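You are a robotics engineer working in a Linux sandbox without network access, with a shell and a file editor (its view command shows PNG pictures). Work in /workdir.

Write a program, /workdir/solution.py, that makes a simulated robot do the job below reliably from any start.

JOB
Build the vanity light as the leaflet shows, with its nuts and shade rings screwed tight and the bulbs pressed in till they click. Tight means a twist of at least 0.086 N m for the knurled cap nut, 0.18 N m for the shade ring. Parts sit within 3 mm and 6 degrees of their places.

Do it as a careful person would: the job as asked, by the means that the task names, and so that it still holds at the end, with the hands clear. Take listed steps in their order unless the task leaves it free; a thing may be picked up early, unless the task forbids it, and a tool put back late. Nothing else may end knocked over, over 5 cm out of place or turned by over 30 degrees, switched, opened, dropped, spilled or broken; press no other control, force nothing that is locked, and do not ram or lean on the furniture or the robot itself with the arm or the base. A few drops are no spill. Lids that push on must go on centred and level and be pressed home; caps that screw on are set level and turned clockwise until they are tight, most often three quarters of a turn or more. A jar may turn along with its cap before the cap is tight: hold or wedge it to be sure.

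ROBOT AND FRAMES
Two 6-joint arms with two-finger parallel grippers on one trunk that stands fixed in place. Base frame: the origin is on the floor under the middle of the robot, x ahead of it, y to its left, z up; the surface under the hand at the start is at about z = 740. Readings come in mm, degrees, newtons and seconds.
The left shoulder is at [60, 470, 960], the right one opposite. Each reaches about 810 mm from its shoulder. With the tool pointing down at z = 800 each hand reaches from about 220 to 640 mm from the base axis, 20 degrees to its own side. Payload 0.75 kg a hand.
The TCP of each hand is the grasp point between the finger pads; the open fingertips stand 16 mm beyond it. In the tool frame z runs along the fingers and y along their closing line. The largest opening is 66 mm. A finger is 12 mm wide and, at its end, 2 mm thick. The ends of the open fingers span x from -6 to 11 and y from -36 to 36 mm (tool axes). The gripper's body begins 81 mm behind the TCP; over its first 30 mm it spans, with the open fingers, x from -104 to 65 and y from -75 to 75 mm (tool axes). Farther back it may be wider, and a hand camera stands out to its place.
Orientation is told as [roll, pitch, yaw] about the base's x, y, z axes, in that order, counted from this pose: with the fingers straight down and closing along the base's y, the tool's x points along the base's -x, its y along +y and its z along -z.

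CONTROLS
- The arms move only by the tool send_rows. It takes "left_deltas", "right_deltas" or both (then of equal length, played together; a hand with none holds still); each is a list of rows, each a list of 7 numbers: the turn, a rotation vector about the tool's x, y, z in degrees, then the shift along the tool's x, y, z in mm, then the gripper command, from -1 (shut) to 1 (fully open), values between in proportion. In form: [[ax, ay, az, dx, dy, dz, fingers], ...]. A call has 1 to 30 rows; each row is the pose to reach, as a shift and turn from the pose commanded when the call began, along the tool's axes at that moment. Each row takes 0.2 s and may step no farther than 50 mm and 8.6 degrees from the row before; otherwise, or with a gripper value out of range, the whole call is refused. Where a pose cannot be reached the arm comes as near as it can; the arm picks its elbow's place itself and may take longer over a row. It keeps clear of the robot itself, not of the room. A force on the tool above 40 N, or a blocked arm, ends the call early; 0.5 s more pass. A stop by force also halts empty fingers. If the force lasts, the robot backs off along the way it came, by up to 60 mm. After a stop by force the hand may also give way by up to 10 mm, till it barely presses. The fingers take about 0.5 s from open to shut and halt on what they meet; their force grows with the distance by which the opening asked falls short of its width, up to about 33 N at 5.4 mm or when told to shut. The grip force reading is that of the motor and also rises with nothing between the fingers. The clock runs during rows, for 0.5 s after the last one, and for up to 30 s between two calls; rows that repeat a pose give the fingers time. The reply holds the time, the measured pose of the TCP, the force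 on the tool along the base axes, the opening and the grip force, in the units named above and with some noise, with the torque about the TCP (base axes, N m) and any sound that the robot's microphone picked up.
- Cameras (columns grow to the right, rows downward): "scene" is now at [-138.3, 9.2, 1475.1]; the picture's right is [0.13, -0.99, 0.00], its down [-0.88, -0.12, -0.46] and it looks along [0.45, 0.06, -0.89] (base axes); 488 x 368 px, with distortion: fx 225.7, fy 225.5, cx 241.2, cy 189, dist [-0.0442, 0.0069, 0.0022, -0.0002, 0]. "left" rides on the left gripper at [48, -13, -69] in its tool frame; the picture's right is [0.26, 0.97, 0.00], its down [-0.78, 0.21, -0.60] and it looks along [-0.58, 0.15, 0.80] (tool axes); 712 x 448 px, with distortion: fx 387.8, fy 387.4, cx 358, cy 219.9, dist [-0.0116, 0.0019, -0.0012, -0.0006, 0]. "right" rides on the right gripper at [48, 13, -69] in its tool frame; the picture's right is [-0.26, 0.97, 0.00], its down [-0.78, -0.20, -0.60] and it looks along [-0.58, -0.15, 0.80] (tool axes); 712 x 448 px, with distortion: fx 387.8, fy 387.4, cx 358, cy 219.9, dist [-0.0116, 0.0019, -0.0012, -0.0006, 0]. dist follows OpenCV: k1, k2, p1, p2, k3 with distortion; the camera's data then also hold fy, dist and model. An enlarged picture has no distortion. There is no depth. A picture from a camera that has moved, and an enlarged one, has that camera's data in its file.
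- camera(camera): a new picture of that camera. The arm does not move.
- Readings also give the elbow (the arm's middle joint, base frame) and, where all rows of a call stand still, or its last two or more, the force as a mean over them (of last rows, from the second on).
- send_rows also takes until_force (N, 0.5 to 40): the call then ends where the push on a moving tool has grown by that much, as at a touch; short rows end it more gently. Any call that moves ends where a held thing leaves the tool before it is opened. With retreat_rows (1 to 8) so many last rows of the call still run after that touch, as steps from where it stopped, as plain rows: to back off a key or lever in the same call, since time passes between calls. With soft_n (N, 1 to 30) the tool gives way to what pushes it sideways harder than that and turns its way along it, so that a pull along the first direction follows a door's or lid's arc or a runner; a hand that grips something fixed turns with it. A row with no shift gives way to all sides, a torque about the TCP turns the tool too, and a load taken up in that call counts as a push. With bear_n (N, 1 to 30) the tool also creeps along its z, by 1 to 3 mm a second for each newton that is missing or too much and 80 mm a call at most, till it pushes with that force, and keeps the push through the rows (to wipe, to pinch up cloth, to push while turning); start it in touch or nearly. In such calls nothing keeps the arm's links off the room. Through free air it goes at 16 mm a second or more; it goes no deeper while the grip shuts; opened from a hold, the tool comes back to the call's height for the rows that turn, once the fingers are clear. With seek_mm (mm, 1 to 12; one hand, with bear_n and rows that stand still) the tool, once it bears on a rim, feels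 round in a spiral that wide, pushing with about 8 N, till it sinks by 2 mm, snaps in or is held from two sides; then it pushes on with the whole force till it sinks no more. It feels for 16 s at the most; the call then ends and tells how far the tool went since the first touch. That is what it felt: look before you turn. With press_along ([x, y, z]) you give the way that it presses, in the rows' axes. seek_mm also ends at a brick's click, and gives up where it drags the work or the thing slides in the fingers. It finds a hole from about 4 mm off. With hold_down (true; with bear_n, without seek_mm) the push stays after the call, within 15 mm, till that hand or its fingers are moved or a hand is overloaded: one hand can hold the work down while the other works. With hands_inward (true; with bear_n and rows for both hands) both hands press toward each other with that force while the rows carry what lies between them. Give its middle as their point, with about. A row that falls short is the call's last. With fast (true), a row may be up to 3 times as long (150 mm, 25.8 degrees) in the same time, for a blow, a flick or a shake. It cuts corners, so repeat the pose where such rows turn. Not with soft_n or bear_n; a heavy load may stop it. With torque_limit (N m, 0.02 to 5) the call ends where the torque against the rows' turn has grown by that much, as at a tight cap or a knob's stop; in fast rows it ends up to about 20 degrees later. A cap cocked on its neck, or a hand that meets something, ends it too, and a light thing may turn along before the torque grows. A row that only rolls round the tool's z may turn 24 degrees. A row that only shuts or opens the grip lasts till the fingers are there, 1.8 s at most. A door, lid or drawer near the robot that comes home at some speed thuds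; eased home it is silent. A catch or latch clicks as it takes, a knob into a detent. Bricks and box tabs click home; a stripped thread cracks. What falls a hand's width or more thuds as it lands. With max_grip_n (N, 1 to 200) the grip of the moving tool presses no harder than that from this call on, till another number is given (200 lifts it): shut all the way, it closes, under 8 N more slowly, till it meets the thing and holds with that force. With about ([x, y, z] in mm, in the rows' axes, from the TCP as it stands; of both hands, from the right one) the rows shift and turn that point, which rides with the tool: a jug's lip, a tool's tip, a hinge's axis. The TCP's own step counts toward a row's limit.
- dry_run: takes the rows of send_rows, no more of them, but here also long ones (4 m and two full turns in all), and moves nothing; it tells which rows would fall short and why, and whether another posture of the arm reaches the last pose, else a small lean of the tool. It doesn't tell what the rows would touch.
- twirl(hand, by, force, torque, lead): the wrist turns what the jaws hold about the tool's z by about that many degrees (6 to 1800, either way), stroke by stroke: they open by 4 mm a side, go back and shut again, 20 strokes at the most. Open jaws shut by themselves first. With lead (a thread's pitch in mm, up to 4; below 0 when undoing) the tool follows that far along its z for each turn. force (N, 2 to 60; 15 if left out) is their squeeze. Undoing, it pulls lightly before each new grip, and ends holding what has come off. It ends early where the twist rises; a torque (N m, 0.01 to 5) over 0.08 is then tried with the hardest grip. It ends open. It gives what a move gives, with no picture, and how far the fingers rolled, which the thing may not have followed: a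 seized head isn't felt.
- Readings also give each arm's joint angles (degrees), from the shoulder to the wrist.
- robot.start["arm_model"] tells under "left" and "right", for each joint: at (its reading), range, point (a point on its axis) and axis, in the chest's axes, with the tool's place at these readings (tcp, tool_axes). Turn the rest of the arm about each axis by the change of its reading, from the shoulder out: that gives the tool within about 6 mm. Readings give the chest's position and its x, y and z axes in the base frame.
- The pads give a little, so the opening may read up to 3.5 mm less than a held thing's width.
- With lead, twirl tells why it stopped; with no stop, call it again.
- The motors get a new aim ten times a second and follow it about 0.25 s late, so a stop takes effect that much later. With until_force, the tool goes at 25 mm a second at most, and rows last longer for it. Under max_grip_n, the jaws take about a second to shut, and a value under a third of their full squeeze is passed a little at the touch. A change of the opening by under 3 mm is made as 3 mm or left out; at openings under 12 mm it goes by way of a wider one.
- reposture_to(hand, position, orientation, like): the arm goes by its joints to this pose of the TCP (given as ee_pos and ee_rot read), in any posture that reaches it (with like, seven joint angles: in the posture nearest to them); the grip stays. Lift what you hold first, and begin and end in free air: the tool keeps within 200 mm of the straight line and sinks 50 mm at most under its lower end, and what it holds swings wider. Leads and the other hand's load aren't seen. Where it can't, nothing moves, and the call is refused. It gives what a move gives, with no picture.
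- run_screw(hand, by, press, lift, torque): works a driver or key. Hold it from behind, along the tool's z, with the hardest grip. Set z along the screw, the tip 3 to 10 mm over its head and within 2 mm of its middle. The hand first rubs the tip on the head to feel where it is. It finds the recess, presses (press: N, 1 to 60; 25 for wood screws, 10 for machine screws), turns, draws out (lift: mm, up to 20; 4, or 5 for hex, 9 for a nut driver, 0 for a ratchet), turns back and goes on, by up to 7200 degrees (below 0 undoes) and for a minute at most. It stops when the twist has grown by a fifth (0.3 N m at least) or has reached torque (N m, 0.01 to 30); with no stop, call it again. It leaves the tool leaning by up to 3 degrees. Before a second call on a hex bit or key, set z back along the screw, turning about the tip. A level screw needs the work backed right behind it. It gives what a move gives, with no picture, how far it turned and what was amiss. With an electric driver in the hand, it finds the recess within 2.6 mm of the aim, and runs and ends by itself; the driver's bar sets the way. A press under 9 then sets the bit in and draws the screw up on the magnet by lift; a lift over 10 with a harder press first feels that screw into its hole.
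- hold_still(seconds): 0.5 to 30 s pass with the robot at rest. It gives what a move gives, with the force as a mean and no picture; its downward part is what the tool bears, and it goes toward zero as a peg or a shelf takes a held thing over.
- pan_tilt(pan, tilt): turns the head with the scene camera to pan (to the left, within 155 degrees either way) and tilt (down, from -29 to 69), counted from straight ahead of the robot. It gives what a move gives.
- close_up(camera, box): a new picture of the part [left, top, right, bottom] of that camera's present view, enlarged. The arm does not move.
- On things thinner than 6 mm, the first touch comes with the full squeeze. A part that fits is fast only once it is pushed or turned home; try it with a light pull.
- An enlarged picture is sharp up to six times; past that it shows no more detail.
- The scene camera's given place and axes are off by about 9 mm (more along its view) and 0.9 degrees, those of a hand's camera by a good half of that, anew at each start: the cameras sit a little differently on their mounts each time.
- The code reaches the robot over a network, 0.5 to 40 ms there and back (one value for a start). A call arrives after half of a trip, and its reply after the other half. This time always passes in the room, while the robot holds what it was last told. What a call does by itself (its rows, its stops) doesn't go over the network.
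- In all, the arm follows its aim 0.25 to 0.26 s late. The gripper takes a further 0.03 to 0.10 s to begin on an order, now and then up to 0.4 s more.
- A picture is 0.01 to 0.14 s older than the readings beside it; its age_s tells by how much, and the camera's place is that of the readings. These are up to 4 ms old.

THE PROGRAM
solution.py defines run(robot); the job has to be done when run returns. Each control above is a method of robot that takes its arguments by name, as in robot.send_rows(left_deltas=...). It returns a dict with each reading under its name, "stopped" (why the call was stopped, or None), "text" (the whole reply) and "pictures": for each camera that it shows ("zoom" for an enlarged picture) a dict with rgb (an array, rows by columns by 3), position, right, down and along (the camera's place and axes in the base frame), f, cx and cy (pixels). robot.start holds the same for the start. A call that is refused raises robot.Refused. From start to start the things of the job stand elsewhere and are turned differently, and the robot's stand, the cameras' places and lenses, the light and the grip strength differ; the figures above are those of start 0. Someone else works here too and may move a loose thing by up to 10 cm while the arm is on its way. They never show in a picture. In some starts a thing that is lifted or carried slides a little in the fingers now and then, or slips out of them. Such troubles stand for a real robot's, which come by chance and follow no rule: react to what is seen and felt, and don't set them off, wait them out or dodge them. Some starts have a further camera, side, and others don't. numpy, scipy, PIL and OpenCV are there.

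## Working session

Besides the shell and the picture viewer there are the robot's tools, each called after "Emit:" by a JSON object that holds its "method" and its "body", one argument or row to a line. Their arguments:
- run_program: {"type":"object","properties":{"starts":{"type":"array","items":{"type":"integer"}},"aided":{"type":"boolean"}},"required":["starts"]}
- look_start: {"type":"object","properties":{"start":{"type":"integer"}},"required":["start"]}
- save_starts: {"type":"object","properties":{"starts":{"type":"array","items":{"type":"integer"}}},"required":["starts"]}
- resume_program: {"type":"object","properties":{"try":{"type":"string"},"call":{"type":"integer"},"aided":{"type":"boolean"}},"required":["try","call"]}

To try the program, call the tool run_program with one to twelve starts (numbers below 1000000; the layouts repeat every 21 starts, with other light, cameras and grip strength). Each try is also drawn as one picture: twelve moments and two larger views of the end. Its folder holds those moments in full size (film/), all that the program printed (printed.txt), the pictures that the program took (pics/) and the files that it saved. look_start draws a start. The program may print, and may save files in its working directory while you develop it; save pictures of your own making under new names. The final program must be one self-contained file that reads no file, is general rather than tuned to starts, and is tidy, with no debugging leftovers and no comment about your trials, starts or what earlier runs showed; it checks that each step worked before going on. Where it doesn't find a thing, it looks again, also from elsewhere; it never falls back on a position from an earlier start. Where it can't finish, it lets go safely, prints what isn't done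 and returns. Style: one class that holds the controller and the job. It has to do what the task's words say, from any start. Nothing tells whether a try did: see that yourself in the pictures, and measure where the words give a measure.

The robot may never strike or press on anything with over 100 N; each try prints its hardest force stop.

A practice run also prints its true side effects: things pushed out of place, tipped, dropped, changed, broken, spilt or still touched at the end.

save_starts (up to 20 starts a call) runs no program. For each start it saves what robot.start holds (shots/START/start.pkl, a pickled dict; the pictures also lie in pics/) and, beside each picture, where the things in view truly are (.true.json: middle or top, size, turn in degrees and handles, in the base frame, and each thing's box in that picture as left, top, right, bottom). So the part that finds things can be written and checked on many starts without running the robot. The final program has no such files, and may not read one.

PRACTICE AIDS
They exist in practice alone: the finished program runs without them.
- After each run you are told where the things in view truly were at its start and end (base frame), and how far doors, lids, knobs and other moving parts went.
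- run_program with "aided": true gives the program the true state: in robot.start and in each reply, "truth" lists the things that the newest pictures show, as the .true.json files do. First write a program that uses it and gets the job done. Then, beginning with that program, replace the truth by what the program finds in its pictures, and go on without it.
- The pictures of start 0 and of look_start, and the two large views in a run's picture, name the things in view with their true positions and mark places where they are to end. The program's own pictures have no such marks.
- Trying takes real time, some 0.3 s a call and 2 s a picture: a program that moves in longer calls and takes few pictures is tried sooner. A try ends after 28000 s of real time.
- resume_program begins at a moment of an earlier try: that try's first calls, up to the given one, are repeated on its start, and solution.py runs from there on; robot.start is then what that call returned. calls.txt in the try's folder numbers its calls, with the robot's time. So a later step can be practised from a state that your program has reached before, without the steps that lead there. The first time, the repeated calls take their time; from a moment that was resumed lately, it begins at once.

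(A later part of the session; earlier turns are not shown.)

```bash
cd /workdir; cat src/arms.py
```

```text
# ---------------------------------------------------------------- the arms

DOWN = np.diag([-1.0, 1.0, -1.0])
UPPER_ARM, ELBOW_OFFSET, FOREARM, HAND = 300.0, 60.0, 300.0, 199.7
LIMITS = np.radians([[-170, -100, 8, -120, 11, -170], [170, 69.8, 165, 120, 122, 170]])
REACH = 597.0
LEAST_STEP = np.radians([0.05, 0.15, 0.15, 0.05, 0.05, 0.1])
LOST = np.radians([1.0, 2.2, 2.2, 1.5, 1.5, 2.0])
OPENING, FINGERTIP = 66.0, 16.0
# What is unknown about an arm: its joints' zeros, the place of its foot, and that of its fingers.
ARM_SPREAD = np.r_[np.radians([1.0, 1.0, 1.0, 2.5, 2.0, 2.0]), [5, 3, 1], np.radians([0.25] * 3),
                   [0.7, 0.4, 0.8], np.radians([0.3] * 3)]


def spins(axis, angles):
    """Rotations about x, y or z (0, 1, 2), for one angle or many."""
    i, j = (axis + 1) % 3, (axis + 2) % 3
    R = np.zeros(np.shape(angles) + (3, 3))
    R[..., axis, axis] = 1
    R[..., i, i] = R[..., j, j] = np.cos(angles)
    R[..., j, i] = np.sin(angles)
    R[..., i, j] = -R[..., j, i]
    return R


def forward(q):
    """The tool's pose, counted from the shoulder, for one set of joint angles or many."""
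    upper = spins(2, q[..., 0]) @ spins(1, q[..., 1])
    fore = upper @ spins(1, q[..., 2])
    T = np.tile(np.eye(4), q.shape[:-1] + (1, 1))
    T[..., :3, :3] = fore @ spins(2, q[..., 3]) @ spins(1, q[..., 4]) @ spins(2, q[..., 5])
    T[..., :3, 3] = upper @ [ELBOW_OFFSET, 0, UPPER_ARM] + FOREARM * fore[..., 2] + HAND * T[..., :3, 2]
    return T


def jacobian(q):
    """How the tool shifts and turns with each joint."""
    frames, R = [], np.eye(3)
    for axis, angle in zip((2, 1, 1, 2, 1, 2), q):
        R = R @ spins(axis, angle)
        frames.append(R)
    elbow = frames[1] @ [ELBOW_OFFSET, 0, UPPER_ARM]
    wrist = elbow + frames[2][:, 2] * FOREARM
    axes = np.array([frame[:, axis] for frame, axis in zip(frames, (2, 1, 1, 2, 1, 2))])
    levers = wrist + R[:, 2] * HAND - np.array([0 * wrist, 0 * wrist, elbow, wrist, wrist, wrist])
    return np.vstack([np.cross(axes, levers).T, axes.T])


def backward(T):
    """The joint angles for one tool pose or many, and the wrist's distance from the shoulder."""
    wrist = T[..., :3, 3] - HAND * T[..., :3, 2]
    distance = np.linalg.norm(wrist, axis=-1)
    upper, lean = math.hypot(UPPER_ARM, ELBOW_OFFSET), math.atan2(ELBOW_OFFSET, UPPER_ARM)
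    bend = np.arccos(np.clip((distance ** 2 - upper ** 2 - FOREARM ** 2) / (2 * upper * FOREARM), -1, 0.995))
    waist = np.arctan2(wrist[..., 1], wrist[..., 0])
    shoulder = np.arccos(wrist[..., 2] / distance) - np.arctan2(FOREARM * np.sin(bend), upper + FOREARM * np.cos(bend))
    R = np.swapaxes(spins(2, waist) @ spins(1, shoulder + bend), -1, -2) @ T[..., :3, :3]
    return np.stack([waist, shoulder - lean, bend + lean, np.arctan2(R[..., 1, 2], R[..., 0, 2]),
                     np.arccos(np.clip(R[..., 2, 2], -1, 1)), np.arctan2(R[..., 2, 1], -R[..., 2, 0])], -1), distance


def friction(q):
    """How far each joint's command leads it while it turns down (first row) or up (second row)."""
    reach = np.hypot(*forward(q)[:2, 3]) / 460
    return np.radians([[-0.17, -0.25 - 2.2 * reach, -0.8, -0.2, -0.35, -0.25], [0.17, -0.35 * reach, 0.2, 0.2, 0.28, 0.25]])


def camera_mount(side):
    """The hand camera's pose in the tool's frame, as drawn."""
    along = unit([-0.5777, 0.153 * side, 0.8018])
    right = unit(np.cross(along, UP))
    return pose([48, -13 * side, -69], np.c_[right, np.cross(along, right), along])


def fingers(gap, grown=0.0):
    """The ends of both fingers as solids in the tool's frame."""
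    solids = []
    for side in (-1, 1):
        corners = [(x + grown * np.sign(x - 4), side * (gap / 2 + y), z)
                   for z, xs, ys in ((16.0 + grown, (9.2, -0.8), (-grown, 1.65 + grown)),
                                     (-29.0, (18.2, -16.5), (4.4 - grown, 21.6 + grown))) for y in ys for x in xs]
        solids.append(hull(corners, [(0, 1), (2, 6), (1, 5), (0, 4), (0, 2)]))
    return solids


def finger_screens(gap):
    """Solids that cover all of the fingers that the hand's camera sees."""
    roots = [hull([(x, side * (gap / 2 + y), z) for y in (3.5, 26)
                   for x, z in ((19, -29), (-18, -29), (32, -45), (32, -70), (-33, -70))]) for side in (-1, 1)]
    return fingers(gap, 0.8) + roots


def finger_points(gap):
    """Points along the edges of both fingers, in the tool's frame."""
    tip, knuckle, root = ([(x, gap / 2 + y, z) for x in xs for y in ys] for xs, ys, z in (
        ((-0.8, 9.2), (0, 1.65), 16), ((-21.5, 18.2), (4.4, 21.6), -29), ((-41, 32), (4.4, 34), -70)))
    points = np.r_[np.linspace(tip, knuckle, 6), np.linspace(knuckle, root, 4)[1:]].reshape(-1, 3)
    return np.r_[points, points * [1, -1, 1]]


def box_points(xs, ys, zs, step):
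    """A grid of points that fills a box."""
    spans = [np.linspace(low, high, math.ceil((high - low) / step) + 1) for low, high in (xs, ys, zs)]
    return np.stack(np.meshgrid(*spans, indexing="ij"), -1).reshape(-1, 3)


# The finger rail, the camera, the motor's housing and the wrist.
BODY = np.r_[box_points((-22, 22), (-75, 75), (-106, -81), 25), box_points((38, 63), (-24, 24), (-113, -63), 25),
             box_points((-104, -54), (-25, 25), (-148, -98), 25), box_points((-35, 35), (-35, 35), (-200, -130), 35)]
```

```bash
cd /workdir; cat src/work.py
```

```text
    # ------------------------------------------------------------ taking and putting down

    def sight_part(self, arm, part, P):
        """Measures a loose part from close by. Returns its pose, spun as nearly like P as can be.
        A cup shows which end is up; a ring does not."""
        view, kind = self.snap(arm), part.kind
        self.sight_fixture(view, least=120)
        place = carry(P, (BALL if kind == "bulb" else SHAPES[kind]).middle)
        guesses = [P @ pose([0, y, 0]) for y in range(-160, 161, 20)] if kind == "bar" else [P] + self.rests(kind, place, 12)
        spread = ASKEW if part.askew else self.spread_at_rest(kind, place)
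        screens = self.in_the_way(self.standing(part))
        fit = self.fit_part(view, kind, guesses, spread, 18, screens, tries=5)
        if kind == "cup":
            fit = max(fit, self.fit_part(view, kind, [fit.T @ UPENDED[kind]], spread, 8, screens),
                      key=lambda end: end.score + 0.05 * (end.T[:3, 2] @ P[:3, 2] > 0))
        elif kind == "ring" and fit.T[:3, 2] @ P[:3, 2] < -0.5:
            fit.T = fit.T @ UPENDED[kind]
        self.note('    part %.2f %.2f n%d' % (fit.worth, fit.score, fit.count), difference(fit.T, P)[:3], 'axis', fit.T[:3, 2], 'z %.1f' % fit.T[2, 3])  #dbg
        if fit.worth < 0.42:
            self.forget(part, phantom=True)
            raise Hitch(f"the {kind} is not where it was")
        part.T = fit.T
        return fit.T if kind == "bar" else pose(fit.T[:3, 3], swing(P[:3, 2], fit.T[:3, 2]) @ P[:3, :3])

    def pick(self, parts, early=False):
        """Takes the handiest of these parts, or first what is in its way. If it lies otherwise than was thought,
        the grip is planned anew."""
        for _ in range(4):
            plan = self.plan_pick(parts, early)
            blockers = self.blockers(plan.part) if plan.cost > 40 and not early and plan.part.waits < 2 else []
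            if blockers:
                plan.part.waits += 1
                return self.pick(blockers, early=True)
            if plan.cost > 150:
                self.forget(plan.part, phantom=True)
                raise Hitch(f"no {plan.part.kind} can be reached")
            arm, part, grip = plan.arm, plan.part, self.grips_for(plan.part)[plan.grip]
            self.note('PICK', part.kind, arm.name, 'cost %.1f' % plan.cost, 'grip', plan.grip, plan.P[:3, 3], self.told(arm, plan.P @ grip.T), 'to', plan.way.slot.y if plan.way.slot else plan.way.goal[:2, 3])  #dbg
            self.fly(arm, backed(plan.P @ grip.T, STAND_OFF), grip.opening)
            P, parts = self.sight_part(arm, part, plan.P), [part]
            if degrees_between(P[:3, 2], plan.P[:3, 2]) < 8 and np.linalg.norm(P[:3, 3] - plan.P[:3, 3]) < 20:
                break
        part.failed.append(plan.grip)
        self.take(arm, part, P, grip, early)
        part.failed.pop()

    def take(self, arm, part, P, grip, early):
        """Goes on to a part at the pose P, grips it and lifts it."""
        T = P @ grip.T
        q, distance = self.joints(arm, T)
        if distance > REACH + 3 or abs(q - np.clip(q, *LIMITS)).max() > 0.03:
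            raise Hitch(f"the {part.kind} is out of reach")
        above = shifted(T, UP * 2.5 * grip.squashes)
        self.go(arm, backed(T, 32), above, pace=0.25)
        self.settle(arm, above, [3, 0, FINGERTIP], 1.3 if grip.squashes else 2.2)
        if grip.squashes:
            self.sink_to(arm, T[2, 3])
        self.grip(arm, 0, free=False, max_grip_n=200)
        self.note('    gap', arm.gap, 'high %.1f' % (self.tool(arm)[2, 3] - T[2, 3]))  #dbg
        if not grip.gaps[0] < arm.gap < grip.gaps[1]:
            self.let_go(arm, grip.opening)
            raise Hitch(f"the fingers missed the {part.kind}")
        held = inverse(self.tool(arm)) @ P
        held = shifted(held, [0, -(held @ grip.T @ pose([3, 0, FINGERTIP]))[1, 3], 0])
        if not grip.squashes or self.ease_up(arm, held[:3, 3]):
            arm.held = Record(part=part, T=held, grip=grip, early=early, misses=0, doubts=0)
            self.go(arm, self.tool(arm, self.raised(arm, self.tool(arm), 25)), pace=0.3, free=False, max_grip_n=200)
        if not arm.held or self.tool(arm)[2, 3] < T[2, 3] + 12:
            self.let_go(arm, grip.opening)
            raise Hitch(f"the {part.kind} does not come up")

    def sink_to(self, arm, height):
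        """Lowers the tool the last few millimetres to a height."""
        for _ in range(3):
            above = self.tool(arm)[2, 3] - height
            if above > 1.2:
                self.go(arm, shifted(self.tool(arm), -UP * above), pace=0.2, free=False)

    def ease_up(self, arm, point):
        """Lifts a gasket off its peg or socket in small steps of the shoulder, while the wrist keeps it from rubbing there.
        It collapses as it comes free: the fingers need time to follow, and must not clamp the peg then.
        Tells whether it came up."""
        start, shoulder = carry(self.tool(arm), point), arm.q[1]
        for count in range(1, 17):
            gone = carry(self.tool(arm), point) - start
            self.note('      ease', gone, arm.gap)  #dbg
            if gone[2] > (10.5 if arm.gap < 45 else 24):
                return True
            q = arm.q + self.wrist_step(arm, point, -gone, np.eye(6)[1] * -EASE * (1 if gone[2] > 0.5 else 0.4))
            q[1] = shoulder - count * EASE
            self.follow((arm, [(q, None)]), free=False, max_grip_n=200 if arm.gap > 45 else 7)
        return False

    def let_go(self, arm, opening):
        """Opens the fingers and draws them back."""
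        arm.held = None
        if arm.opening != opening:
            self.grip(arm, opening, free=False)
        T = self.tool(arm)
        self.go(arm, backed(T, 20), self.tool(arm, self.raised(arm, backed(T, STAND_OFF), 1)), pace=0.6)

    def deliver(self, arm):
        """Takes the held part to its post, or to a place from which it can be taken there."""
        held = arm.held
        way = self.cheapest(arm, held.part, [regrip(held.grip, inverse(held.T))], np.zeros(1), held.early)
        if way.cost > 150 or held.misses > 3:
            way = self.way_down(arm)
        self.note('DELIVER', held.part.kind, 'cost %.1f' % way.cost, way.slot.y if way.slot else way.goal[:2, 3], self.told(arm, way.goal @ inverse(held.T)))  #dbg
        if way.slot:
            self.insert(arm, way.slot, inverse(self.fixture) @ way.goal)
        else:
            self.put_down(arm, way.goal)

    def way_down(self, arm):
        """A free place for the held part that needs the least turn of the hand."""
        kind, P = arm.held.part.kind, self.pose_of(arm.held.part)
        ground = self.relief(self.standing())
        places = self.resting_places(kind, [arm], ground) if kind != "bulb" else []
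        places += [T @ UPENDED[kind] for T in places] if kind in UPENDED else []
        places += self.resting_places(kind, [arm], ground, True) if kind in TOPPLES else []
        if not places:
            raise Hitch(f"there is no room for the {kind}")
        goal = min(places, key=lambda T: degrees_between(T[:3, 2], P[:3, 2]))
        return Record(cost=0, slot=None, goal=pose(goal[:3, 3], swing(P[:3, 2], goal[:3, 2]) @ P[:3, :3]))

    def put_down(self, arm, goal):
        held = arm.held
        self.fly(arm, shifted(goal, UP * 25) @ inverse(held.T))
        view = self.snap(arm)
        if held.misses < 6 and not held.grip.squashes:
            self.sight_load(view)
        self.sight_fixture(view, least=120)
        T = goal @ inverse(held.T)
        T = shifted(T, UP * max(MAT + 4 - carry(T, finger_points(arm.gap))[:, 2].min(), 0))
        self.go(arm, shifted(T, UP * 6), shifted(T, UP * -1.5), pace=0.3, free=False)
        self.note('    put down', difference(self.pose_of(held.part), goal) * D6)  #dbg
        P = self.pose_of(held.part)
        held.part.T = pose([*P[:2, 3], MAT], swing(P[:3, 2], UP) @ P[:3, :3]) if goal[2, 2] > 0.8 else pose([*P[:2, 3], goal[2, 3]], goal)
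        held.part.askew = False
        self.let_go(arm, held.grip.opening)

    # ------------------------------------------------------------ mounting

    def insert(self, arm, slot, spun):
        """Lowers the held part onto its post and lets go."""
        spec, held = KINDS[slot.kind], arm.held

        def at(height):
            return self.fixture @ pose([11 * spun[0, 2], slot.y + 11 * spun[1, 2], height], spun) @ inverse(held.T)

        self.fly(arm, self.lookout(arm, at(spec.entry + 4), slot))
        view = self.snap(arm)
        self.sight_load(view)
        seen = self.sight_fixture(view)
        if not seen and held.doubts < (1 if seen is None else 3):
            held.doubts += 1
            arm.blocked.append(arm.q)
            return self.look_at_fixture(arm)
        hover = at(spec.entry + 3.5)
        self.go(arm, pose([*hover[:2, 3], max(view.tool[2, 3] - 10, hover[2, 3] + 12)], hover), hover, pace=0.6)
        self.settle(arm, hover, held.T[:3, 3], 0.6 if slot.kind == "nut" else 1.0)
        slot.clicks = self.clicks
        height = self.hook_on(arm, at) if slot.kind == "gasket" else self.lower(arm, at, spec)
        self.unsettle_fixture(0.7, 0.15)
        if height > spec.caught:
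            held.misses += 1
            self.go(arm, at(spec.entry + 15), pace=0.4)
            raise Hitch(f"the {slot.kind} did not go onto its post")
        self.mount(held.part, slot, spun)
        if slot.kind == "gasket":
            inward = shifted(self.tool(arm), unit(self.pose_of(held.part)[:3, 2] * [1, 1, 0]) * 3 + UP * 2)
            arm.held = None
            self.grip(arm, held.grip.opening, free=False)
            self.go(arm, inward, pace=0.2, free=False)
        self.let_go(arm, held.grip.opening)
        slot.done = spec.top is not None and height < spec.seat + 3.5

    def hook_on(self, arm, at):
        """A gasket that is lowered blindly catches on the socket's edge. So it comes tipped, its low side is drawn
        against the socket, from where it falls home if the inner finger is clear. Returns the height of its foot."""
        rest, part = MAT + SOCKET_TOP + 2.5 - carry(at(0), finger_points(arm.gap))[:, 2].min(), arm.held.part
        goal = at(rest) @ arm.held.T
        self.go(arm, at(rest), pace=0.2, free=False)
        if self.pose_of(part)[2, 3] > goal[2, 3] + 1.5:
            self.sink_to(arm, at(rest)[2, 3] + 0.5)
        self.note('    tipped', (inverse(self.fixture) @ self.pose_of(part))[:3, 3], 'gap', arm.gap, 'tips %.1f' % (carry(self.tool(arm), finger_points(arm.gap))[:, 2].min() - MAT))  #dbg
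        draw = goal[:3, 3] - 20 * goal[:3, 2] - self.pose_of(part)[:3, 3]
        self.follow((arm, [(arm.q + self.wrist_step(arm, arm.held.T[:3, 3], draw), None)]), free=False)
        self.note('    drawn', (inverse(self.fixture) @ self.pose_of(part))[:3, 3], 'gap', arm.gap)  #dbg
        return self.pose_of(part)[2, 3] - MAT

    def check_seat(self, slot):
        """Looks whether a part that was let go above its seat has fallen home, and pushes it down if not.
        One that will not go, like a gasket that hangs steeply on its socket, is to be taken off again."""
        spec, arm = KINDS[slot.kind], self.nearest_arm(carry(self.fixture, [0, slot.y, 0]))
        if slot.tries or np.linalg.norm(self.tool(arm)[:3, 3] - carry(self.fixture, [0, slot.y, 130])) > 70:
            arm = self.take_post(slot, SOCKET_TOP + 12, OPENING, (0, 90, 45, -45)[slot.tries % 4], 0)[0]
        else:
            slot.tries += 1
        view = self.snap(arm)
        self.sight_fixture(view)
        fit = self.sight_post(view, slot)
        seen = fit.worth > 0.48 or (fit.worth > 0.3 and fit.score > 0.75 if slot.kind == "gasket" else fit.score > 0.45)
        slot.done = seen and fit.height < spec.seat + 5
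        if slot.done:
            return
        if slot.tries < 7 and (slot.kind != "gasket" or seen and degrees_between(fit.T[:3, 2], UP) < 31):
            return self.push_home(slot, fit.T[:3, 2] * [1, 1, 0])
        if seen:
            self.unmount(slot, fit.T)
        elif slot.tries > 3:
            self.forget(slot.part)
        raise Hitch(f"the {slot.kind} is not seen on its seat")

    def mount(self, part, slot, spun=None):
        """Notes that a part is on its post, though not yet home."""
        part.T = pose([0, slot.y, getattr(KINDS[slot.kind], "seat" if slot.kind == "gasket" else "rest")], spun if slot.kind == "bar" else None)
        part.slot, slot.part, slot.turned, slot.snug, slot.tries = slot, part, 0.0, False, 0

    @staticmethod
    def unmount(slot, T):
        """Notes that a part lies at the pose T on its post, and has to be taken off again."""
        slot.part.T, slot.part.askew, slot.part.slot = T, True, None
        slot.part = None

    def lower(self, arm, at, spec):
        """Lowers the held part in steps, as long as it follows, and feels for the way where it has stuck.
        Returns the height of its foot, or that of the post if it has come down beside it."""
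        for goal in [level for level in (spec.entry - 6, spec.entry - 16) if level > spec.rest + 2] + [spec.rest - 1]:
            self.go(arm, at(goal), pace=0.25, free=False)
            height = goal + self.tool(arm)[2, 3] - at(goal)[2, 3]
            self.note('    lower to %.1f: %.1f' % (goal, height), (inverse(self.fixture) @ self.pose_of(arm.held.part))[:2, 3], self.reply[arm.name + '_force'])  #dbg
            if height > goal + 3.5 or self.reply["stopped"]:
                break
        if height > spec.caught and (arm.held.misses or height < spec.entry + 1.5):
            self.follow((arm, [(None, None)] * 3), free=False, bear_n=4, seek_mm=3, press_along=(-self.tool(arm)[2, :3]).tolist())
            *beside, height = carry(inverse(at(0) @ arm.held.T), self.pose_of(arm.held.part)[:3, 3])
            height = height if math.hypot(*beside) < 8.5 else spec.entry
            self.note('    sought %.1f' % height, (inverse(self.fixture) @ self.pose_of(arm.held.part))[:2, 3])  #dbg
            if spec.rest + 4 < height < spec.caught:
                self.go(arm, shifted(self.tool(arm), UP * (spec.rest - height)), pace=0.25, free=False)
        return height

    def take_post(self, slot, height, opening, roll, pad):
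        """Brings the fingers to just over a post, with the last joint at roll degrees and its axis pad mm
        beside the post's. Returns the arm, and its pose with the fingertips at that height."""
        for look in (True, False):
            arm, T = self.over_post(slot, height)
            T = self.tool(arm, np.r_[self.joints(arm, T)[0][:5], math.radians(roll)]) @ pose([-pad, 0, 0])
            if look:
                self.fly(arm, self.tool(arm, self.raised(arm, T @ pose([0, 0, -45]), 1)), opening)
                if self.sight_fixture(self.snap(arm)) is False and slot.tries > 1:
                    slot.tries = 0
                    self.look_at_fixture(arm)
                    raise Hitch("the fixture was not where it had been")
        self.note('POST', slot.kind, slot.y, arm.name, self.told(arm, T))  #dbg
        slot.tries += 1
        return arm, T

    def push_home(self, slot, lean):
        """Pushes down a part that has stuck on its socket, with a finger on each side of the socket. The finger on
        the high side of a part that leans levels it, and draws it to the middle."""
        spec, (arm, T) = KINDS[slot.kind], self.over_post(slot, SOCKET_TOP)
        x, y, _ = lean @ T[:3, :3]
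        roll = (math.degrees(self.joints(arm, T)[0][5] + math.atan2(-x, y)) + 90) % 180 - 90
        arm, T = self.take_post(slot, SOCKET_TOP + 14, 42, roll, 4.5)
        aside = lean * 3 / max(np.linalg.norm(lean), 0.25)
        self.go(arm, shifted(T, aside), pace=0.4)
        self.settle(arm, shifted(T, aside), [4, 0, FINGERTIP], 1.0)
        self.go(arm, shifted(T, aside - UP * 7), shifted(T, -aside - UP * 17), shifted(T, UP * (spec.top - SOCKET_TOP - 20)),
                pace=0.07, free=False)
        height = carry(inverse(self.fixture) @ self.tool(arm), [4, 0, FINGERTIP])[2]
        self.note('    pushed to %.1f' % height, 'want', spec.top, self.reply[arm.name + '_force'])  #dbg
        self.unsettle_fixture(1, 0.3)
        self.let_go(arm, 42)
        if not -3.5 < height - spec.top < 4.5:
            raise Hitch(f"the {slot.kind} was not felt on its seat")
        slot.done = slot.kind != "gasket"

    def roll(self, arm, end, opening, step=23.9, **options):
        """Sets the grip, and then turns the last joint alone to the angle end, in steps (degrees)."""
        aim, by = arm.aim, end - math.degrees(arm.aim[5])
        angles = np.linspace(0, by, min(math.ceil(abs(by) / step), 29) + 1)[int(opening == arm.opening):]
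        rows = [[0, 0, float(angle), 0, 0, 0, 2 * opening / OPENING - 1] for angle in angles]
        arm.aim, arm.opening, arm.way[5] = np.r_[aim[:5], math.radians(end)], opening, by > 0
        self.take_readings(self.robot.send_rows(**{arm.name + "_deltas": rows}, **options))

    def take_thread(self, slot, foot, roll, pad):
        """Brings open fingers down round a nut or a ring whose foot is at that height."""
        thread = THREADS[slot.kind]
        arm, T = self.take_post(slot, max(foot + thread.grip[0], KINDS[slot.kind].seat + 7), thread.opening, roll, pad)
        self.go(arm, T @ pose([0, 0, -20]), T, pace=0.4)
        self.settle(arm, T, [0, 0, FINGERTIP], 0.8)
        return arm

    def holds_thread(self, arm, slot):
        """Whether the fingers grip the nut or ring squarely, clear of what is below it."""
        spec, thread = KINDS[slot.kind], THREADS[slot.kind]
        tips = carry(inverse(self.fixture) @ self.tool(arm), [0, 0, FINGERTIP]) - [0, slot.y, 0]
        self.note('      grip', arm.gap, tips, 'twist %.3f' % self.twist(arm), 'turned %.0f' % slot.turned)  #dbg
        return (abs(arm.gap - thread.width) < 2 and np.linalg.norm(tips[:2]) < 7.5
                and spec.seat + 1.5 < tips[2] < slot.part.T[2, 3] + thread.grip[1])

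    def leave_thread(self, arm, slot):
        self.unsettle_fixture(2, 0.5)
        self.relax(arm, arm.q, THREADS[slot.kind].opening, max_grip_n=200)
        self.let_go(arm, THREADS[slot.kind].opening)

    def run_down(self, slot):
        """Turns a nut or a ring clockwise, stroke by stroke, till it meets its seat or the hand has to be set anew."""
        spec, thread = KINDS[slot.kind], THREADS[slot.kind]
        arm, strokes = self.take_thread(slot, slot.part.T[2, 3], -160, 0.8), 0
        level = arm.q[1:3]
        while strokes < 12:
            self.relax(arm, np.r_[arm.q[0], level, arm.q[3:]], 0, max_grip_n=thread.squeeze)
            bare = arm.gap < thread.width - 8
            if not self.holds_thread(arm, slot):
                break
            before, near = arm.q[5], slot.turned > thread.turns - 450
            self.roll(arm, 135, 0, 10.5 if near else 23.9, torque_limit=thread.stop)
            strokes, slot.tries = strokes + 1, 0
            slot.turned += max(math.degrees(arm.q[5] - before), 60)
            slot.part.T[2, 3] = np.interp(slot.turned, [0, thread.turns], [spec.rest, spec.seat])
            if not self.holds_thread(arm, slot) or self.reply["stopped"] or self.twist(arm) > 0.6 * thread.tight:
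                slot.snug = slot.turned > 0.7 * thread.turns
                break
            self.roll(arm, -160, thread.opening)
        self.leave_thread(arm, slot)
        if not strokes:
            if slot.tries > (1 if bare else 3):
                self.forget(slot.part)
            raise Hitch(f"the fingers missed the {slot.kind} on its post")
        if slot.turned > thread.turns + 900:
            slot.snug = True
            raise Hitch(f"the {slot.kind} does not meet its seat")

    def tighten(self, slot):
        """Turns a nut or a ring on in small steps, with the hardest grip, till the torque proves it tight."""
        thread, twists = THREADS[slot.kind], [0.0]
        arm = self.take_thread(slot, slot.part.T[2, 3], -25, 3.5)
        self.relax(arm, arm.q, 0, max_grip_n=200)
        while self.holds_thread(arm, slot) and len(twists) * thread.step < 50:
            slot.done = min(twists[-2:]) > 0.7 * thread.tight and np.mean(twists[-2:]) > thread.tight
            if slot.done:
                slot.part.T[2, 3] = KINDS[slot.kind].seat
                break
            self.roll(arm, math.degrees(arm.aim[5]) + thread.step, 0)
            twists.append(self.twist(arm))
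        self.leave_thread(arm, slot)
        if slot.done:
            return
        slot.snug = max(twists) > 0.7 * thread.tight
        if slot.snug or slot.turned < thread.turns + 900:
            raise Hitch(f"the {slot.kind} is not tight yet")
        if slot.kind in UPENDED:
            self.unmount(slot, self.pose_of(slot.part) @ UPENDED[slot.kind])
        else:
            self.forget(slot.part)
        raise Hitch(f"the {slot.kind} does not take the thread: it may be upside down")

    def twist(self, arm):
        """The torque with which the part resists a clockwise turn."""
        return -float(self.tool(arm)[:3, 2] @ self.reply[arm.name + "_ft_torque"])

    def press(self, slot):
        """Presses a bulb down by its top till it clicks, and steers against the arm's drift under that load."""
        arm, T = self.take_post(slot, KINDS["bulb"].rest + GLOBE + 21.4, 14, 0, 5)
        hover, aside = shifted(T, UP * 6), np.zeros(3)
        self.go(arm, hover, pace=0.4)
        self.settle(arm, hover, [4, 0, FINGERTIP], 1.0)
        for depth in (4, 8, 12, 16, 21, 27, 34, 41):
            self.go(arm, shifted(T, aside - UP * depth), pace=0.2, free=False)
            *drift, sunk = (T - self.tool(arm))[:3, 3]
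            aside[:2] += 0.6 * np.array(drift)
            self.note('    press', depth, difference(self.tool(arm), T) * D6, self.reply[arm.name + '_force'])  #dbg
            if self.clicks > slot.clicks or self.reply["stopped"] or sunk > 10:
                break
        self.unsettle_fixture(1, 0.3)
        self.let_go(arm, 14)
        self.grip(arm, OPENING)
        fit = self.sight_post(self.snap(arm), slot)
        if self.clicks == slot.clicks and slot.tries < 3:
            if sunk > 10 and fit.score < 0.5:
                self.forget(slot.part)
            raise Hitch("the bulb did not click")
        if self.clicks == slot.clicks:
            print("A bulb was pressed three times, but no click was heard.")
        slot.part.T[2, 3], slot.done = KINDS["bulb"].seat, True

    # ------------------------------------------------------------ the job

    def finish(self, slot):
        """Takes a part that is on its post a step further home."""
        if slot.kind in THREADS:
            (self.tighten if slot.snug else self.run_down)(slot)
        else:
            (self.press if slot.kind == "bulb" else self.check_seat)(slot)

    def advance(self, kind):
        """Takes the next step toward having all parts of a kind mounted. One that lies askew may block a post,
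        and is taken first."""
        holder = next((arm for arm in self.arms if arm.held), None)
        begun = next((slot for slot in self.slots if slot.part and not slot.done), None)
        if holder:
            self.deliver(holder)
        elif self.lost:
            self.search(self.lost.pop())
        elif begun:
            self.finish(begun)
        elif self.perched() and kind != "bulb":
            self.pick(self.perched(), early=True)
        elif not self.loose(kind):
            self.search(kind)
        elif kind == "shade" and len(self.loose(kind)) == 3 and self.shut_in():
            self.pick(self.shut_in(), early=True)
        else:
            self.pick([part for part in self.loose(kind) if part.askew] or self.loose(kind))

    def persist(self, done, step, *arguments):
        """Repeats a step till done() holds. A refused call, or a fit that breaks down, counts as a hitch.
        It gives up after too many hitches or steps."""
        hitches = 0
        for _ in range(120):
            if done():
                return
            try:
                step(*arguments)
            except (Hitch, ValueError, self.robot.Refused) as hitch:
                self.note('HITCH', hitch if isinstance(hitch, Hitch) else 'ERROR ' + __import__('traceback').format_exc())  #dbg
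                hitches += 1
                if not isinstance(hitch, Hitch):
                    self.take_bearings()
                if hitches > 18:
                    raise Hitch(hitch) from hitch
        raise Hitch("the work does not get on")

    def build(self):
        self.persist(lambda: self.parts, self.survey)
        for kind in KINDS:
            self.persist(lambda: all(slot.done for slot in self.slots if slot.kind == kind), self.advance, kind)
            for arm in self.arms:
                arm.blocked.clear()

    def withdraw(self, arm):
        """Sets down what the hand holds, and takes the hand out of the way."""
        if arm.held:
            arm.held.misses += 2
            self.put_down(arm, self.way_down(arm).goal)
        self.fly(arm, self.parking(arm), OPENING)
        arm.parked = True

    def work(self):
        try:
            self.build()
        except Hitch as hitch:
            print(f"Stopped: {hitch}.")
        for arm in sorted(self.arms, key=lambda arm: not arm.held) if self.fixture is not None else ():
            try:
                self.persist(lambda: arm.parked and not arm.held, self.withdraw, arm)
            except Hitch as hitch:
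                print(f"The {arm.name} hand could not be withdrawn: {hitch}.")
        undone = [slot.kind for slot in self.slots if not slot.done]
        print("Not done: " + ", ".join(undone) + "." if undone else "The vanity light is built.")


def run(robot):
    VanityLight(robot).work()
```

```bash
cd /workdir; cat src/job.py
```

```text
class Hitch(Exception):
    """A step went wrong and has to be tried again."""


class VanityLight:
    """Builds the vanity light. Poses are in the base frame, as the calibrated arms know it."""

    def __init__(self, robot):
        self.robot = robot
        self.arms = [self.new_arm("left", 1), self.new_arm("right", -1)]
        self.clicks = 0
        self.take_readings(robot.start)
        self.fixture = self.mat = None
        self.doubt = np.diag(np.r_[ARM_SPREAD, ARM_SPREAD, np.zeros(6)] ** 2)
        self.doubt[36:, 36:] = np.kron(np.ones((2, 2)), np.diag([100, 100, 0.3]) ** 2)
        self.parts, self.phantoms, self.last_seen, self.lost = [], [], [], []
        self.survey_lines = itertools.cycle([(235, 1100), (290, 1060), (250, 1020)])
        self.slots = [Record(kind=kind, y=y, part=None, done=False, clicks=0) for kind in KINDS for y in KINDS[kind].posts]

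    # ------------------------------------------------------------ where the arms are

    def new_arm(self, name, side):
        start = self.robot.start
        shoulder = np.array(start["arm_model"][name]["point"][1]) + np.round(start["chest position"])
        arm = Record(name=name, side=side, shoulder=shoulder, error=np.zeros(18), mount=camera_mount(side),
                     lead=np.zeros((2, 6)), way=np.ones(6, int), aim=None, sure=False, opening=OPENING,
                     held=None, parked=False, blocked=[])
        view = view_of(start["pictures"][name])
        arm.lens = Record(f=view.f, c=view.c, dist=view.dist, size=view.size)
        return arm

    @staticmethod
    def told_pose(arm, reply):
        R = Rotation.from_euler("xyz", reply[arm.name + "_ee_rot"], degrees=True).as_matrix()
        return pose(reply[arm.name + "_ee_pos"], R @ DOWN)

    def take_readings(self, reply):
        self.reply = reply
        self.clicks += bool(re.search("heard:.*(snap|click)", reply["text"]))
        for arm in self.arms:
            arm.q = backward(shifted(self.told_pose(arm, reply), -arm.shoulder))[0]
            arm.gap = reply[arm.name + "_finger_gap"]
            if reply["stopped"]:
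                arm.aim, arm.sure = arm.q, False
            elif arm.aim is None or re.search(arm.name + " (hand out of reach|tool went since)", reply["text"]):
                arm.aim, arm.sure = arm.q + self.lead(arm, arm.q), False

    def take_bearings(self):
        """After a call that broke off it is not known where the arms were told to go."""
        for arm in self.arms:
            arm.aim = None
        self.take_readings(self.robot.hold_still(seconds=0.5))

    @staticmethod
    def tool(arm, q=None):
        """The pose of the fingers at the joint readings q (one set or many), or at the present ones."""
        e = arm.error
        return pose(arm.shoulder + e[6:9], turn(e[9:12])) @ forward((arm.q if q is None else q) + e[:6]) @ moved(pose(), e[12:])

    @staticmethod
    def joints(arm, T):
        """The inverse of tool(), with the wrist's distance from the shoulder."""
        e = arm.error
        q, distance = backward(inverse(pose(arm.shoulder + e[6:9], turn(e[9:12]))) @ T @ inverse(moved(pose(), e[12:])))
        return q - e[:6], distance

    def sighting_model(self, view):
        """How the fixture, as a view shows it, moves with the unknowns (both arms' errors, the fixture's and
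        the mat's place), and the scatter that they do not explain."""
        arm, p = view.arm, view.tool[:3, 3]
        first, out = 18 * (arm.side < 0), lever(self.fixture[:3, 3] - p)
        J = np.zeros((6, 42))
        J[:, first:first + 18] = out @ np.hstack([jacobian(view.q + arm.error[:6]), lever(p - arm.shoulder),
                                                  np.kron(np.eye(2), view.tool[:3, :3])])
        J[[0, 1, 5], [36, 37, 38]] = -1
        return J, out @ spread_of([0.35, 0.35, 0.7], 0.15) @ out.T

    def unsettle_fixture(self, shift, degrees):
        """The fixture stands loose; after a touch its place is less sure."""
        self.doubt[36:39, 36:39] += np.diag([shift, shift, math.radians(degrees)]) ** 2

    def unsettle_arm(self, arm, share):
        """Adds that share of the first doubt about an arm's errors."""
        self.doubt[:36, :36] += np.diag(np.kron([arm.side > 0, arm.side < 0], share * ARM_SPREAD) ** 2)

    def surprise(self, view, fit):
        """How unlikely a fit of the fixture is by what is known, as a chi-square."""
        (J, scatter), miss = self.sighting_model(view), difference(self.fixture, fit.T)
        return miss @ np.linalg.solve(J @ self.doubt @ J.T + scatter + blur_of(fit), miss)

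    def calibrate(self, view, fit):
        """An iterated Kalman step: corrects the arm's errors and the fixture's place by a fit of the fixture."""
        seen, total, miss = inverse(view.tool) @ fit.T, np.zeros(42), difference(self.fixture, fit.T)
        self.unsettle_arm(view.arm, 0.03)
        surprise = self.surprise(view, fit)  #dbg
        if self.surprise(view, fit) > 25:
            self.unsettle_fixture(max(5.0, np.linalg.norm(miss[:2])), max(1.0, abs(math.degrees(miss[5]))))
        told = difference(fit.T @ inverse(self.fixture) @ view.tool, view.tool) * D6  #dbg
        for _ in range(3):
            J, scatter = self.sighting_model(view)
            gain = self.doubt @ J.T @ np.linalg.inv(J @ self.doubt @ J.T + scatter + blur_of(fit))
            step = gain @ (difference(self.fixture, view.tool @ seen) + J @ total) - total
            total += step
            for k, arm in enumerate(self.arms):
                arm.error = arm.error + step[18 * k:18 * k + 18]
            self.fixture = moved(self.fixture, np.r_[step[36:38], 0, 0, 0, step[38]])
            self.placed(view)
        was, self.mat = self.mat, moved(self.mat, np.r_[total[39:41], 0, 0, 0, total[41]])
        for part in self.parts:
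            part.T = part.T if part.slot else self.mat @ inverse(was) @ part.T
        self.doubt -= gain @ J @ self.doubt
        self.doubt = (self.doubt + self.doubt.T) / 2
        self.note('    calib %.2f n%d chi %.0f' % (fit.score, fit.count, surprise), told, 'fixture', total[36:39] * [1, 1, 57.3])  #dbg

    # ------------------------------------------------------------ moving

    def lead(self, arm, q):
        """How far the joints' commands must lead them, going the way that they last went."""
        return (friction(q) + arm.lead)[arm.way, range(6)]

    def jump(self, arm, T):
        """Goes to T by the joints. From then on the commanded pose is known, which rows count from."""
        q = self.joints(arm, T)[0]
        arm.way = (q > arm.q).astype(int)
        arm.aim, arm.sure = q + self.lead(arm, q), True
        aim = shifted(forward(arm.aim), arm.shoulder)
        angles = Rotation.from_matrix(aim[:3, :3] @ DOWN).as_euler("xyz", degrees=True)
        self.take_readings(self.robot.reposture_to(hand=arm.name, position=aim[:3, 3].tolist(), orientation=angles.tolist()))
        if not self.reply["stopped"]:
            self.take_readings(self.robot.hold_still(seconds=0.5))
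        self.feel_loads()

    def rows_for(self, arm, path):
        """Rows that carry the soft joints along a path of (joint readings, opening) in spite of their friction."""
        back, last, rows = inverse(forward(arm.aim)), arm.q, []
        arm.asked = np.zeros(6, bool)
        for q, opening in path:
            if q is not None:
                go = abs(q - last) > np.where((q > last) == arm.way, 0.3, 1) * LEAST_STEP
                arm.way = np.where(go, q > last, arm.way)
                arm.aim = np.where(go, q + self.lead(arm, q), arm.aim)
                arm.asked |= go
                last = np.where(go, q, last)
            T, arm.opening = back @ forward(arm.aim), arm.opening if opening is None else opening
            rows.append(np.r_[np.degrees(rotvec(T)), T[:3, 3], 2 * arm.opening / OPENING - 1])
        return rows

    def follow(self, *moves, free=True, **options):
        """Plays paths, given as pairs of arm and path, together. A move through free air must run to its end,
        and teaches the joints' friction."""
        length = max(len(path) for _, path in moves)
        for first in range(0, length, 30):
            rows = {arm.name + "_deltas": np.array(self.rows_for(arm, (path + [(None, None)] * length)[first:min(first + 30, length)]))
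                    for arm, path in moves}
            pace = {"fast": True} if any(map(too_long, rows.values())) else {}
            self.take_readings(self.robot.send_rows(**{k: v.tolist() for k, v in rows.items()}, **pace, **options))
            self.feel_loads()
            if self.reply["stopped"] or "out of reach" in self.reply["text"]:
                if free:
                    for arm, path in moves:
                        arm.blocked += [q for q, _ in path[-1:] if q is not None]
                    raise Hitch("a move was cut short: " + (self.reply["stopped"] or "out of reach"))
                return
        for arm, _ in moves if free else ():
            surprise = arm.aim - arm.q - self.lead(arm, arm.q)
            arm.sure = arm.sure and (abs(surprise * arm.asked) < LOST).all()
            if not arm.sure: self.note('    UNSURE', np.degrees(surprise))  #dbg
            if arm.sure and self.joints(arm, self.tool(arm))[1] < 550:
                arm.lead[arm.way, range(6)] += 0.15 * np.clip(surprise, -0.006, 0.006) * arm.asked

    def holds_load(self, arm):
        return arm.gap > arm.held.grip.gaps[0] and self.reply[arm.name + "_grasp_force"] > 4

    def feel_loads(self):
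        for arm in self.arms:
            if arm.held and not self.holds_load(arm):
                part = arm.held.part
                self.take_readings(self.robot.hold_still(seconds=1.0))
                if self.holds_load(arm):
                    raise Hitch(f"the {part.kind} slid in the fingers")
                part.T, arm.held = self.pose_of(part), None
                self.forget(part)
                raise Hitch(f"the {part.kind} slipped out of the fingers")

    def paced(self, arm, joints, pace=1.0, ease=True):
        """A path of evenly paced rows along a chain of joint readings, easing out at its end."""
        T = self.tool(arm, joints)
        turns = Rotation.from_matrix(np.swapaxes(T[:-1, :3, :3], 1, 2) @ T[1:, :3, :3]).magnitude()
        times = np.max([np.linalg.norm(np.diff(T[:, :3, 3], axis=0), axis=1) / 60, turns / 0.33,
                        abs(np.diff(joints, axis=0)).max(1) / 0.4], 0) / pace
        times = np.r_[0, np.cumsum(times + 1e-6)]
        end = times[-1] - ease * min(0.2, 0.3 * times[-1])
        at = np.r_[np.linspace(0, end, math.ceil(end) + 1)[1:], [times[-1]] * ease]
        return [(q, None) for q in np.transpose([np.interp(at, times, angles) for angles in joints.T])]

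    def straight(self, arm, *poses, pace=1.0, ease=True):
        """A path in straight lines through poses. A first row takes up the joints' slack, so that the tool
        sets out the right way."""
        poses = [self.tool(arm)] + list(poses)
        chain = [moved(a, difference(b, a) * t) for a, b in zip(poses, poses[1:]) for t in (0.25, 0.5, 0.75, 1)]
        joints = self.joints(arm, np.array(poses[:1] + chain))[0]
        slack = np.clip(joints[1] - arm.q, -1.1 * LEAST_STEP, 1.1 * LEAST_STEP)
        turns_back = (slack[1] > 0) != arm.way[1]
        return [(arm.q + slack, None)] * int(turns_back) + self.paced(arm, joints, pace, ease)

    def go(self, arm, *poses, pace=1.0, **options):
        self.follow((arm, self.straight(arm, *poses, pace=pace)), **options)

    def grip(self, arm, opening, **options):
        self.follow((arm, [(None, opening)]), **options)

    def relax(self, arm, q, opening, **options):
        """Commands each joint to the middle of its friction at q, where it neither creeps nor pushes, and sets the grip."""
        aim = q + (friction(q) + arm.lead).mean(0)
        T = inverse(forward(arm.aim)) @ forward(aim)
        rows = [[*np.degrees(rotvec(T)), *T[:3, 3], 2 * gap / OPENING - 1] for gap in (arm.opening, opening)]
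        arm.aim, arm.opening = aim, opening
        self.take_readings(self.robot.send_rows(**{arm.name + "_deltas": np.array(rows).tolist()}, **options))

    def raised(self, arm, T, height):
        """The joints for T raised by that much, and drawn in if it would be out of reach."""
        wrist = T[:3, 3] - HAND * T[:3, 2] + UP * height - arm.shoulder
        shift = UP * height - unit(wrist) * max(np.linalg.norm(wrist) - 585, 0) * (height > 0)
        return np.clip(self.joints(arm, shifted(T, shift))[0], *LIMITS) if height else self.joints(arm, T)[0]

    def fly(self, arm, T, opening=None):
        """Goes to T in an arc that keeps the hand and its load clear of everything."""
        for other in self.arms:
            if other is not arm and not other.parked:
                other.parked = arm.parked = True
                self.fly(other, self.parking(other))
                other.parked = True
        arm.parked = False
        points = np.r_[BODY, finger_points(max(arm.gap, opening or 0))]
        if arm.held:
            points = np.r_[points, carry(arm.held.T, skin(SHAPES[arm.held.part.kind], 14))]
        ground, heights = np.maximum(self.relief(self.standing()).wide, MAT + 15), (0, 30, 60, 100, 160)
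        ups, downs = ([self.raised(arm, P, height) for height in heights] for P in (self.tool(arm), T))
        ways = self.tool(arm, np.linspace(np.array(ups)[:, None], np.array(downs)[None], 18))
        want = np.maximum(overlap(ground, ways, points) + 25, 0)
        cost = want.max(0) + want.mean(0) + 0.04 * np.add.outer(heights, heights)
        up, down = np.unravel_index(np.argmin(cost), cost.shape)
        stops = [arm.q, ups[up], downs[down], downs[0]]
        legs = self.paced(arm, np.concatenate([np.linspace(a, b, 6) for a, b in zip(stops, stops[1:])]))
        path = [(q, opening) for q, _ in legs]
        if not arm.sure:
            self.follow((arm, path[:-1] or [(None, opening)]))
            self.jump(arm, T)
        else:
            self.follow((arm, path))

    @staticmethod
    def parking(arm):
        return pose(arm.shoulder + [290, 0, 20], DOWN)

    def wrist_step(self, arm, point, shift, along=np.zeros(6)):
        """The step of the joints that shifts a point of the tool's frame that far in the level. The wrist makes it,
        while the other joints step by along."""
        J = (lever(self.tool(arm)[:3, :3] @ point) @ jacobian(arm.q + arm.error[:6]))[:2]
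        step = np.array(along)
        step[3:] = np.linalg.solve(J[:, 3:].T @ J[:, 3:] + 400 * np.eye(3), J[:, 3:].T @ (shift[:2] - J @ along))
        return step

    def settle(self, arm, goal, point, within, tries=3):
        """Brings a point of the tool's frame to where it lies at the pose goal, most exactly in the level.
        The wrist does the fine part."""
        for attempt in range(tries + 1):
            T = self.tool(arm)
            miss = difference(goal @ pose(point), T @ pose(point))
            off = np.linalg.norm(miss[:2])
            self.note('    settle', miss * D6)  #dbg
            miss[2] *= not -2.5 < miss[2] < 4.5
            if np.linalg.norm(miss[:3]) > (25 if attempt < tries else 7):
                arm.sure = False
                raise Hitch("the hand did not get to its place")
            if off < within * (1 + 0.15 * attempt) and not miss[2] or attempt == tries:
                return
            J = lever(T[:3, :3] @ point) @ jacobian(arm.q + arm.error[:6])
            weight = 1 / np.array([0.1, 0.1, 1.3, 0.012, 0.012, 0.012])
            for joints in ([3, 4], [0, 4], [3, 4, 5], [0, 3, 4, 5], [0, 1, 3, 4, 5], [0, 2, 3, 4, 5], [0, 1, 2, 3, 4, 5]):
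                step = np.zeros(6)
                step[joints] = np.linalg.lstsq(weight[:, None] * J[:, joints], weight * miss, rcond=None)[0]
                if np.linalg.norm(weight * (miss - J @ step)) < 1.8:
                    break
            self.follow((arm, [(arm.q + np.clip(step, -0.06, 0.06), None)]))
```

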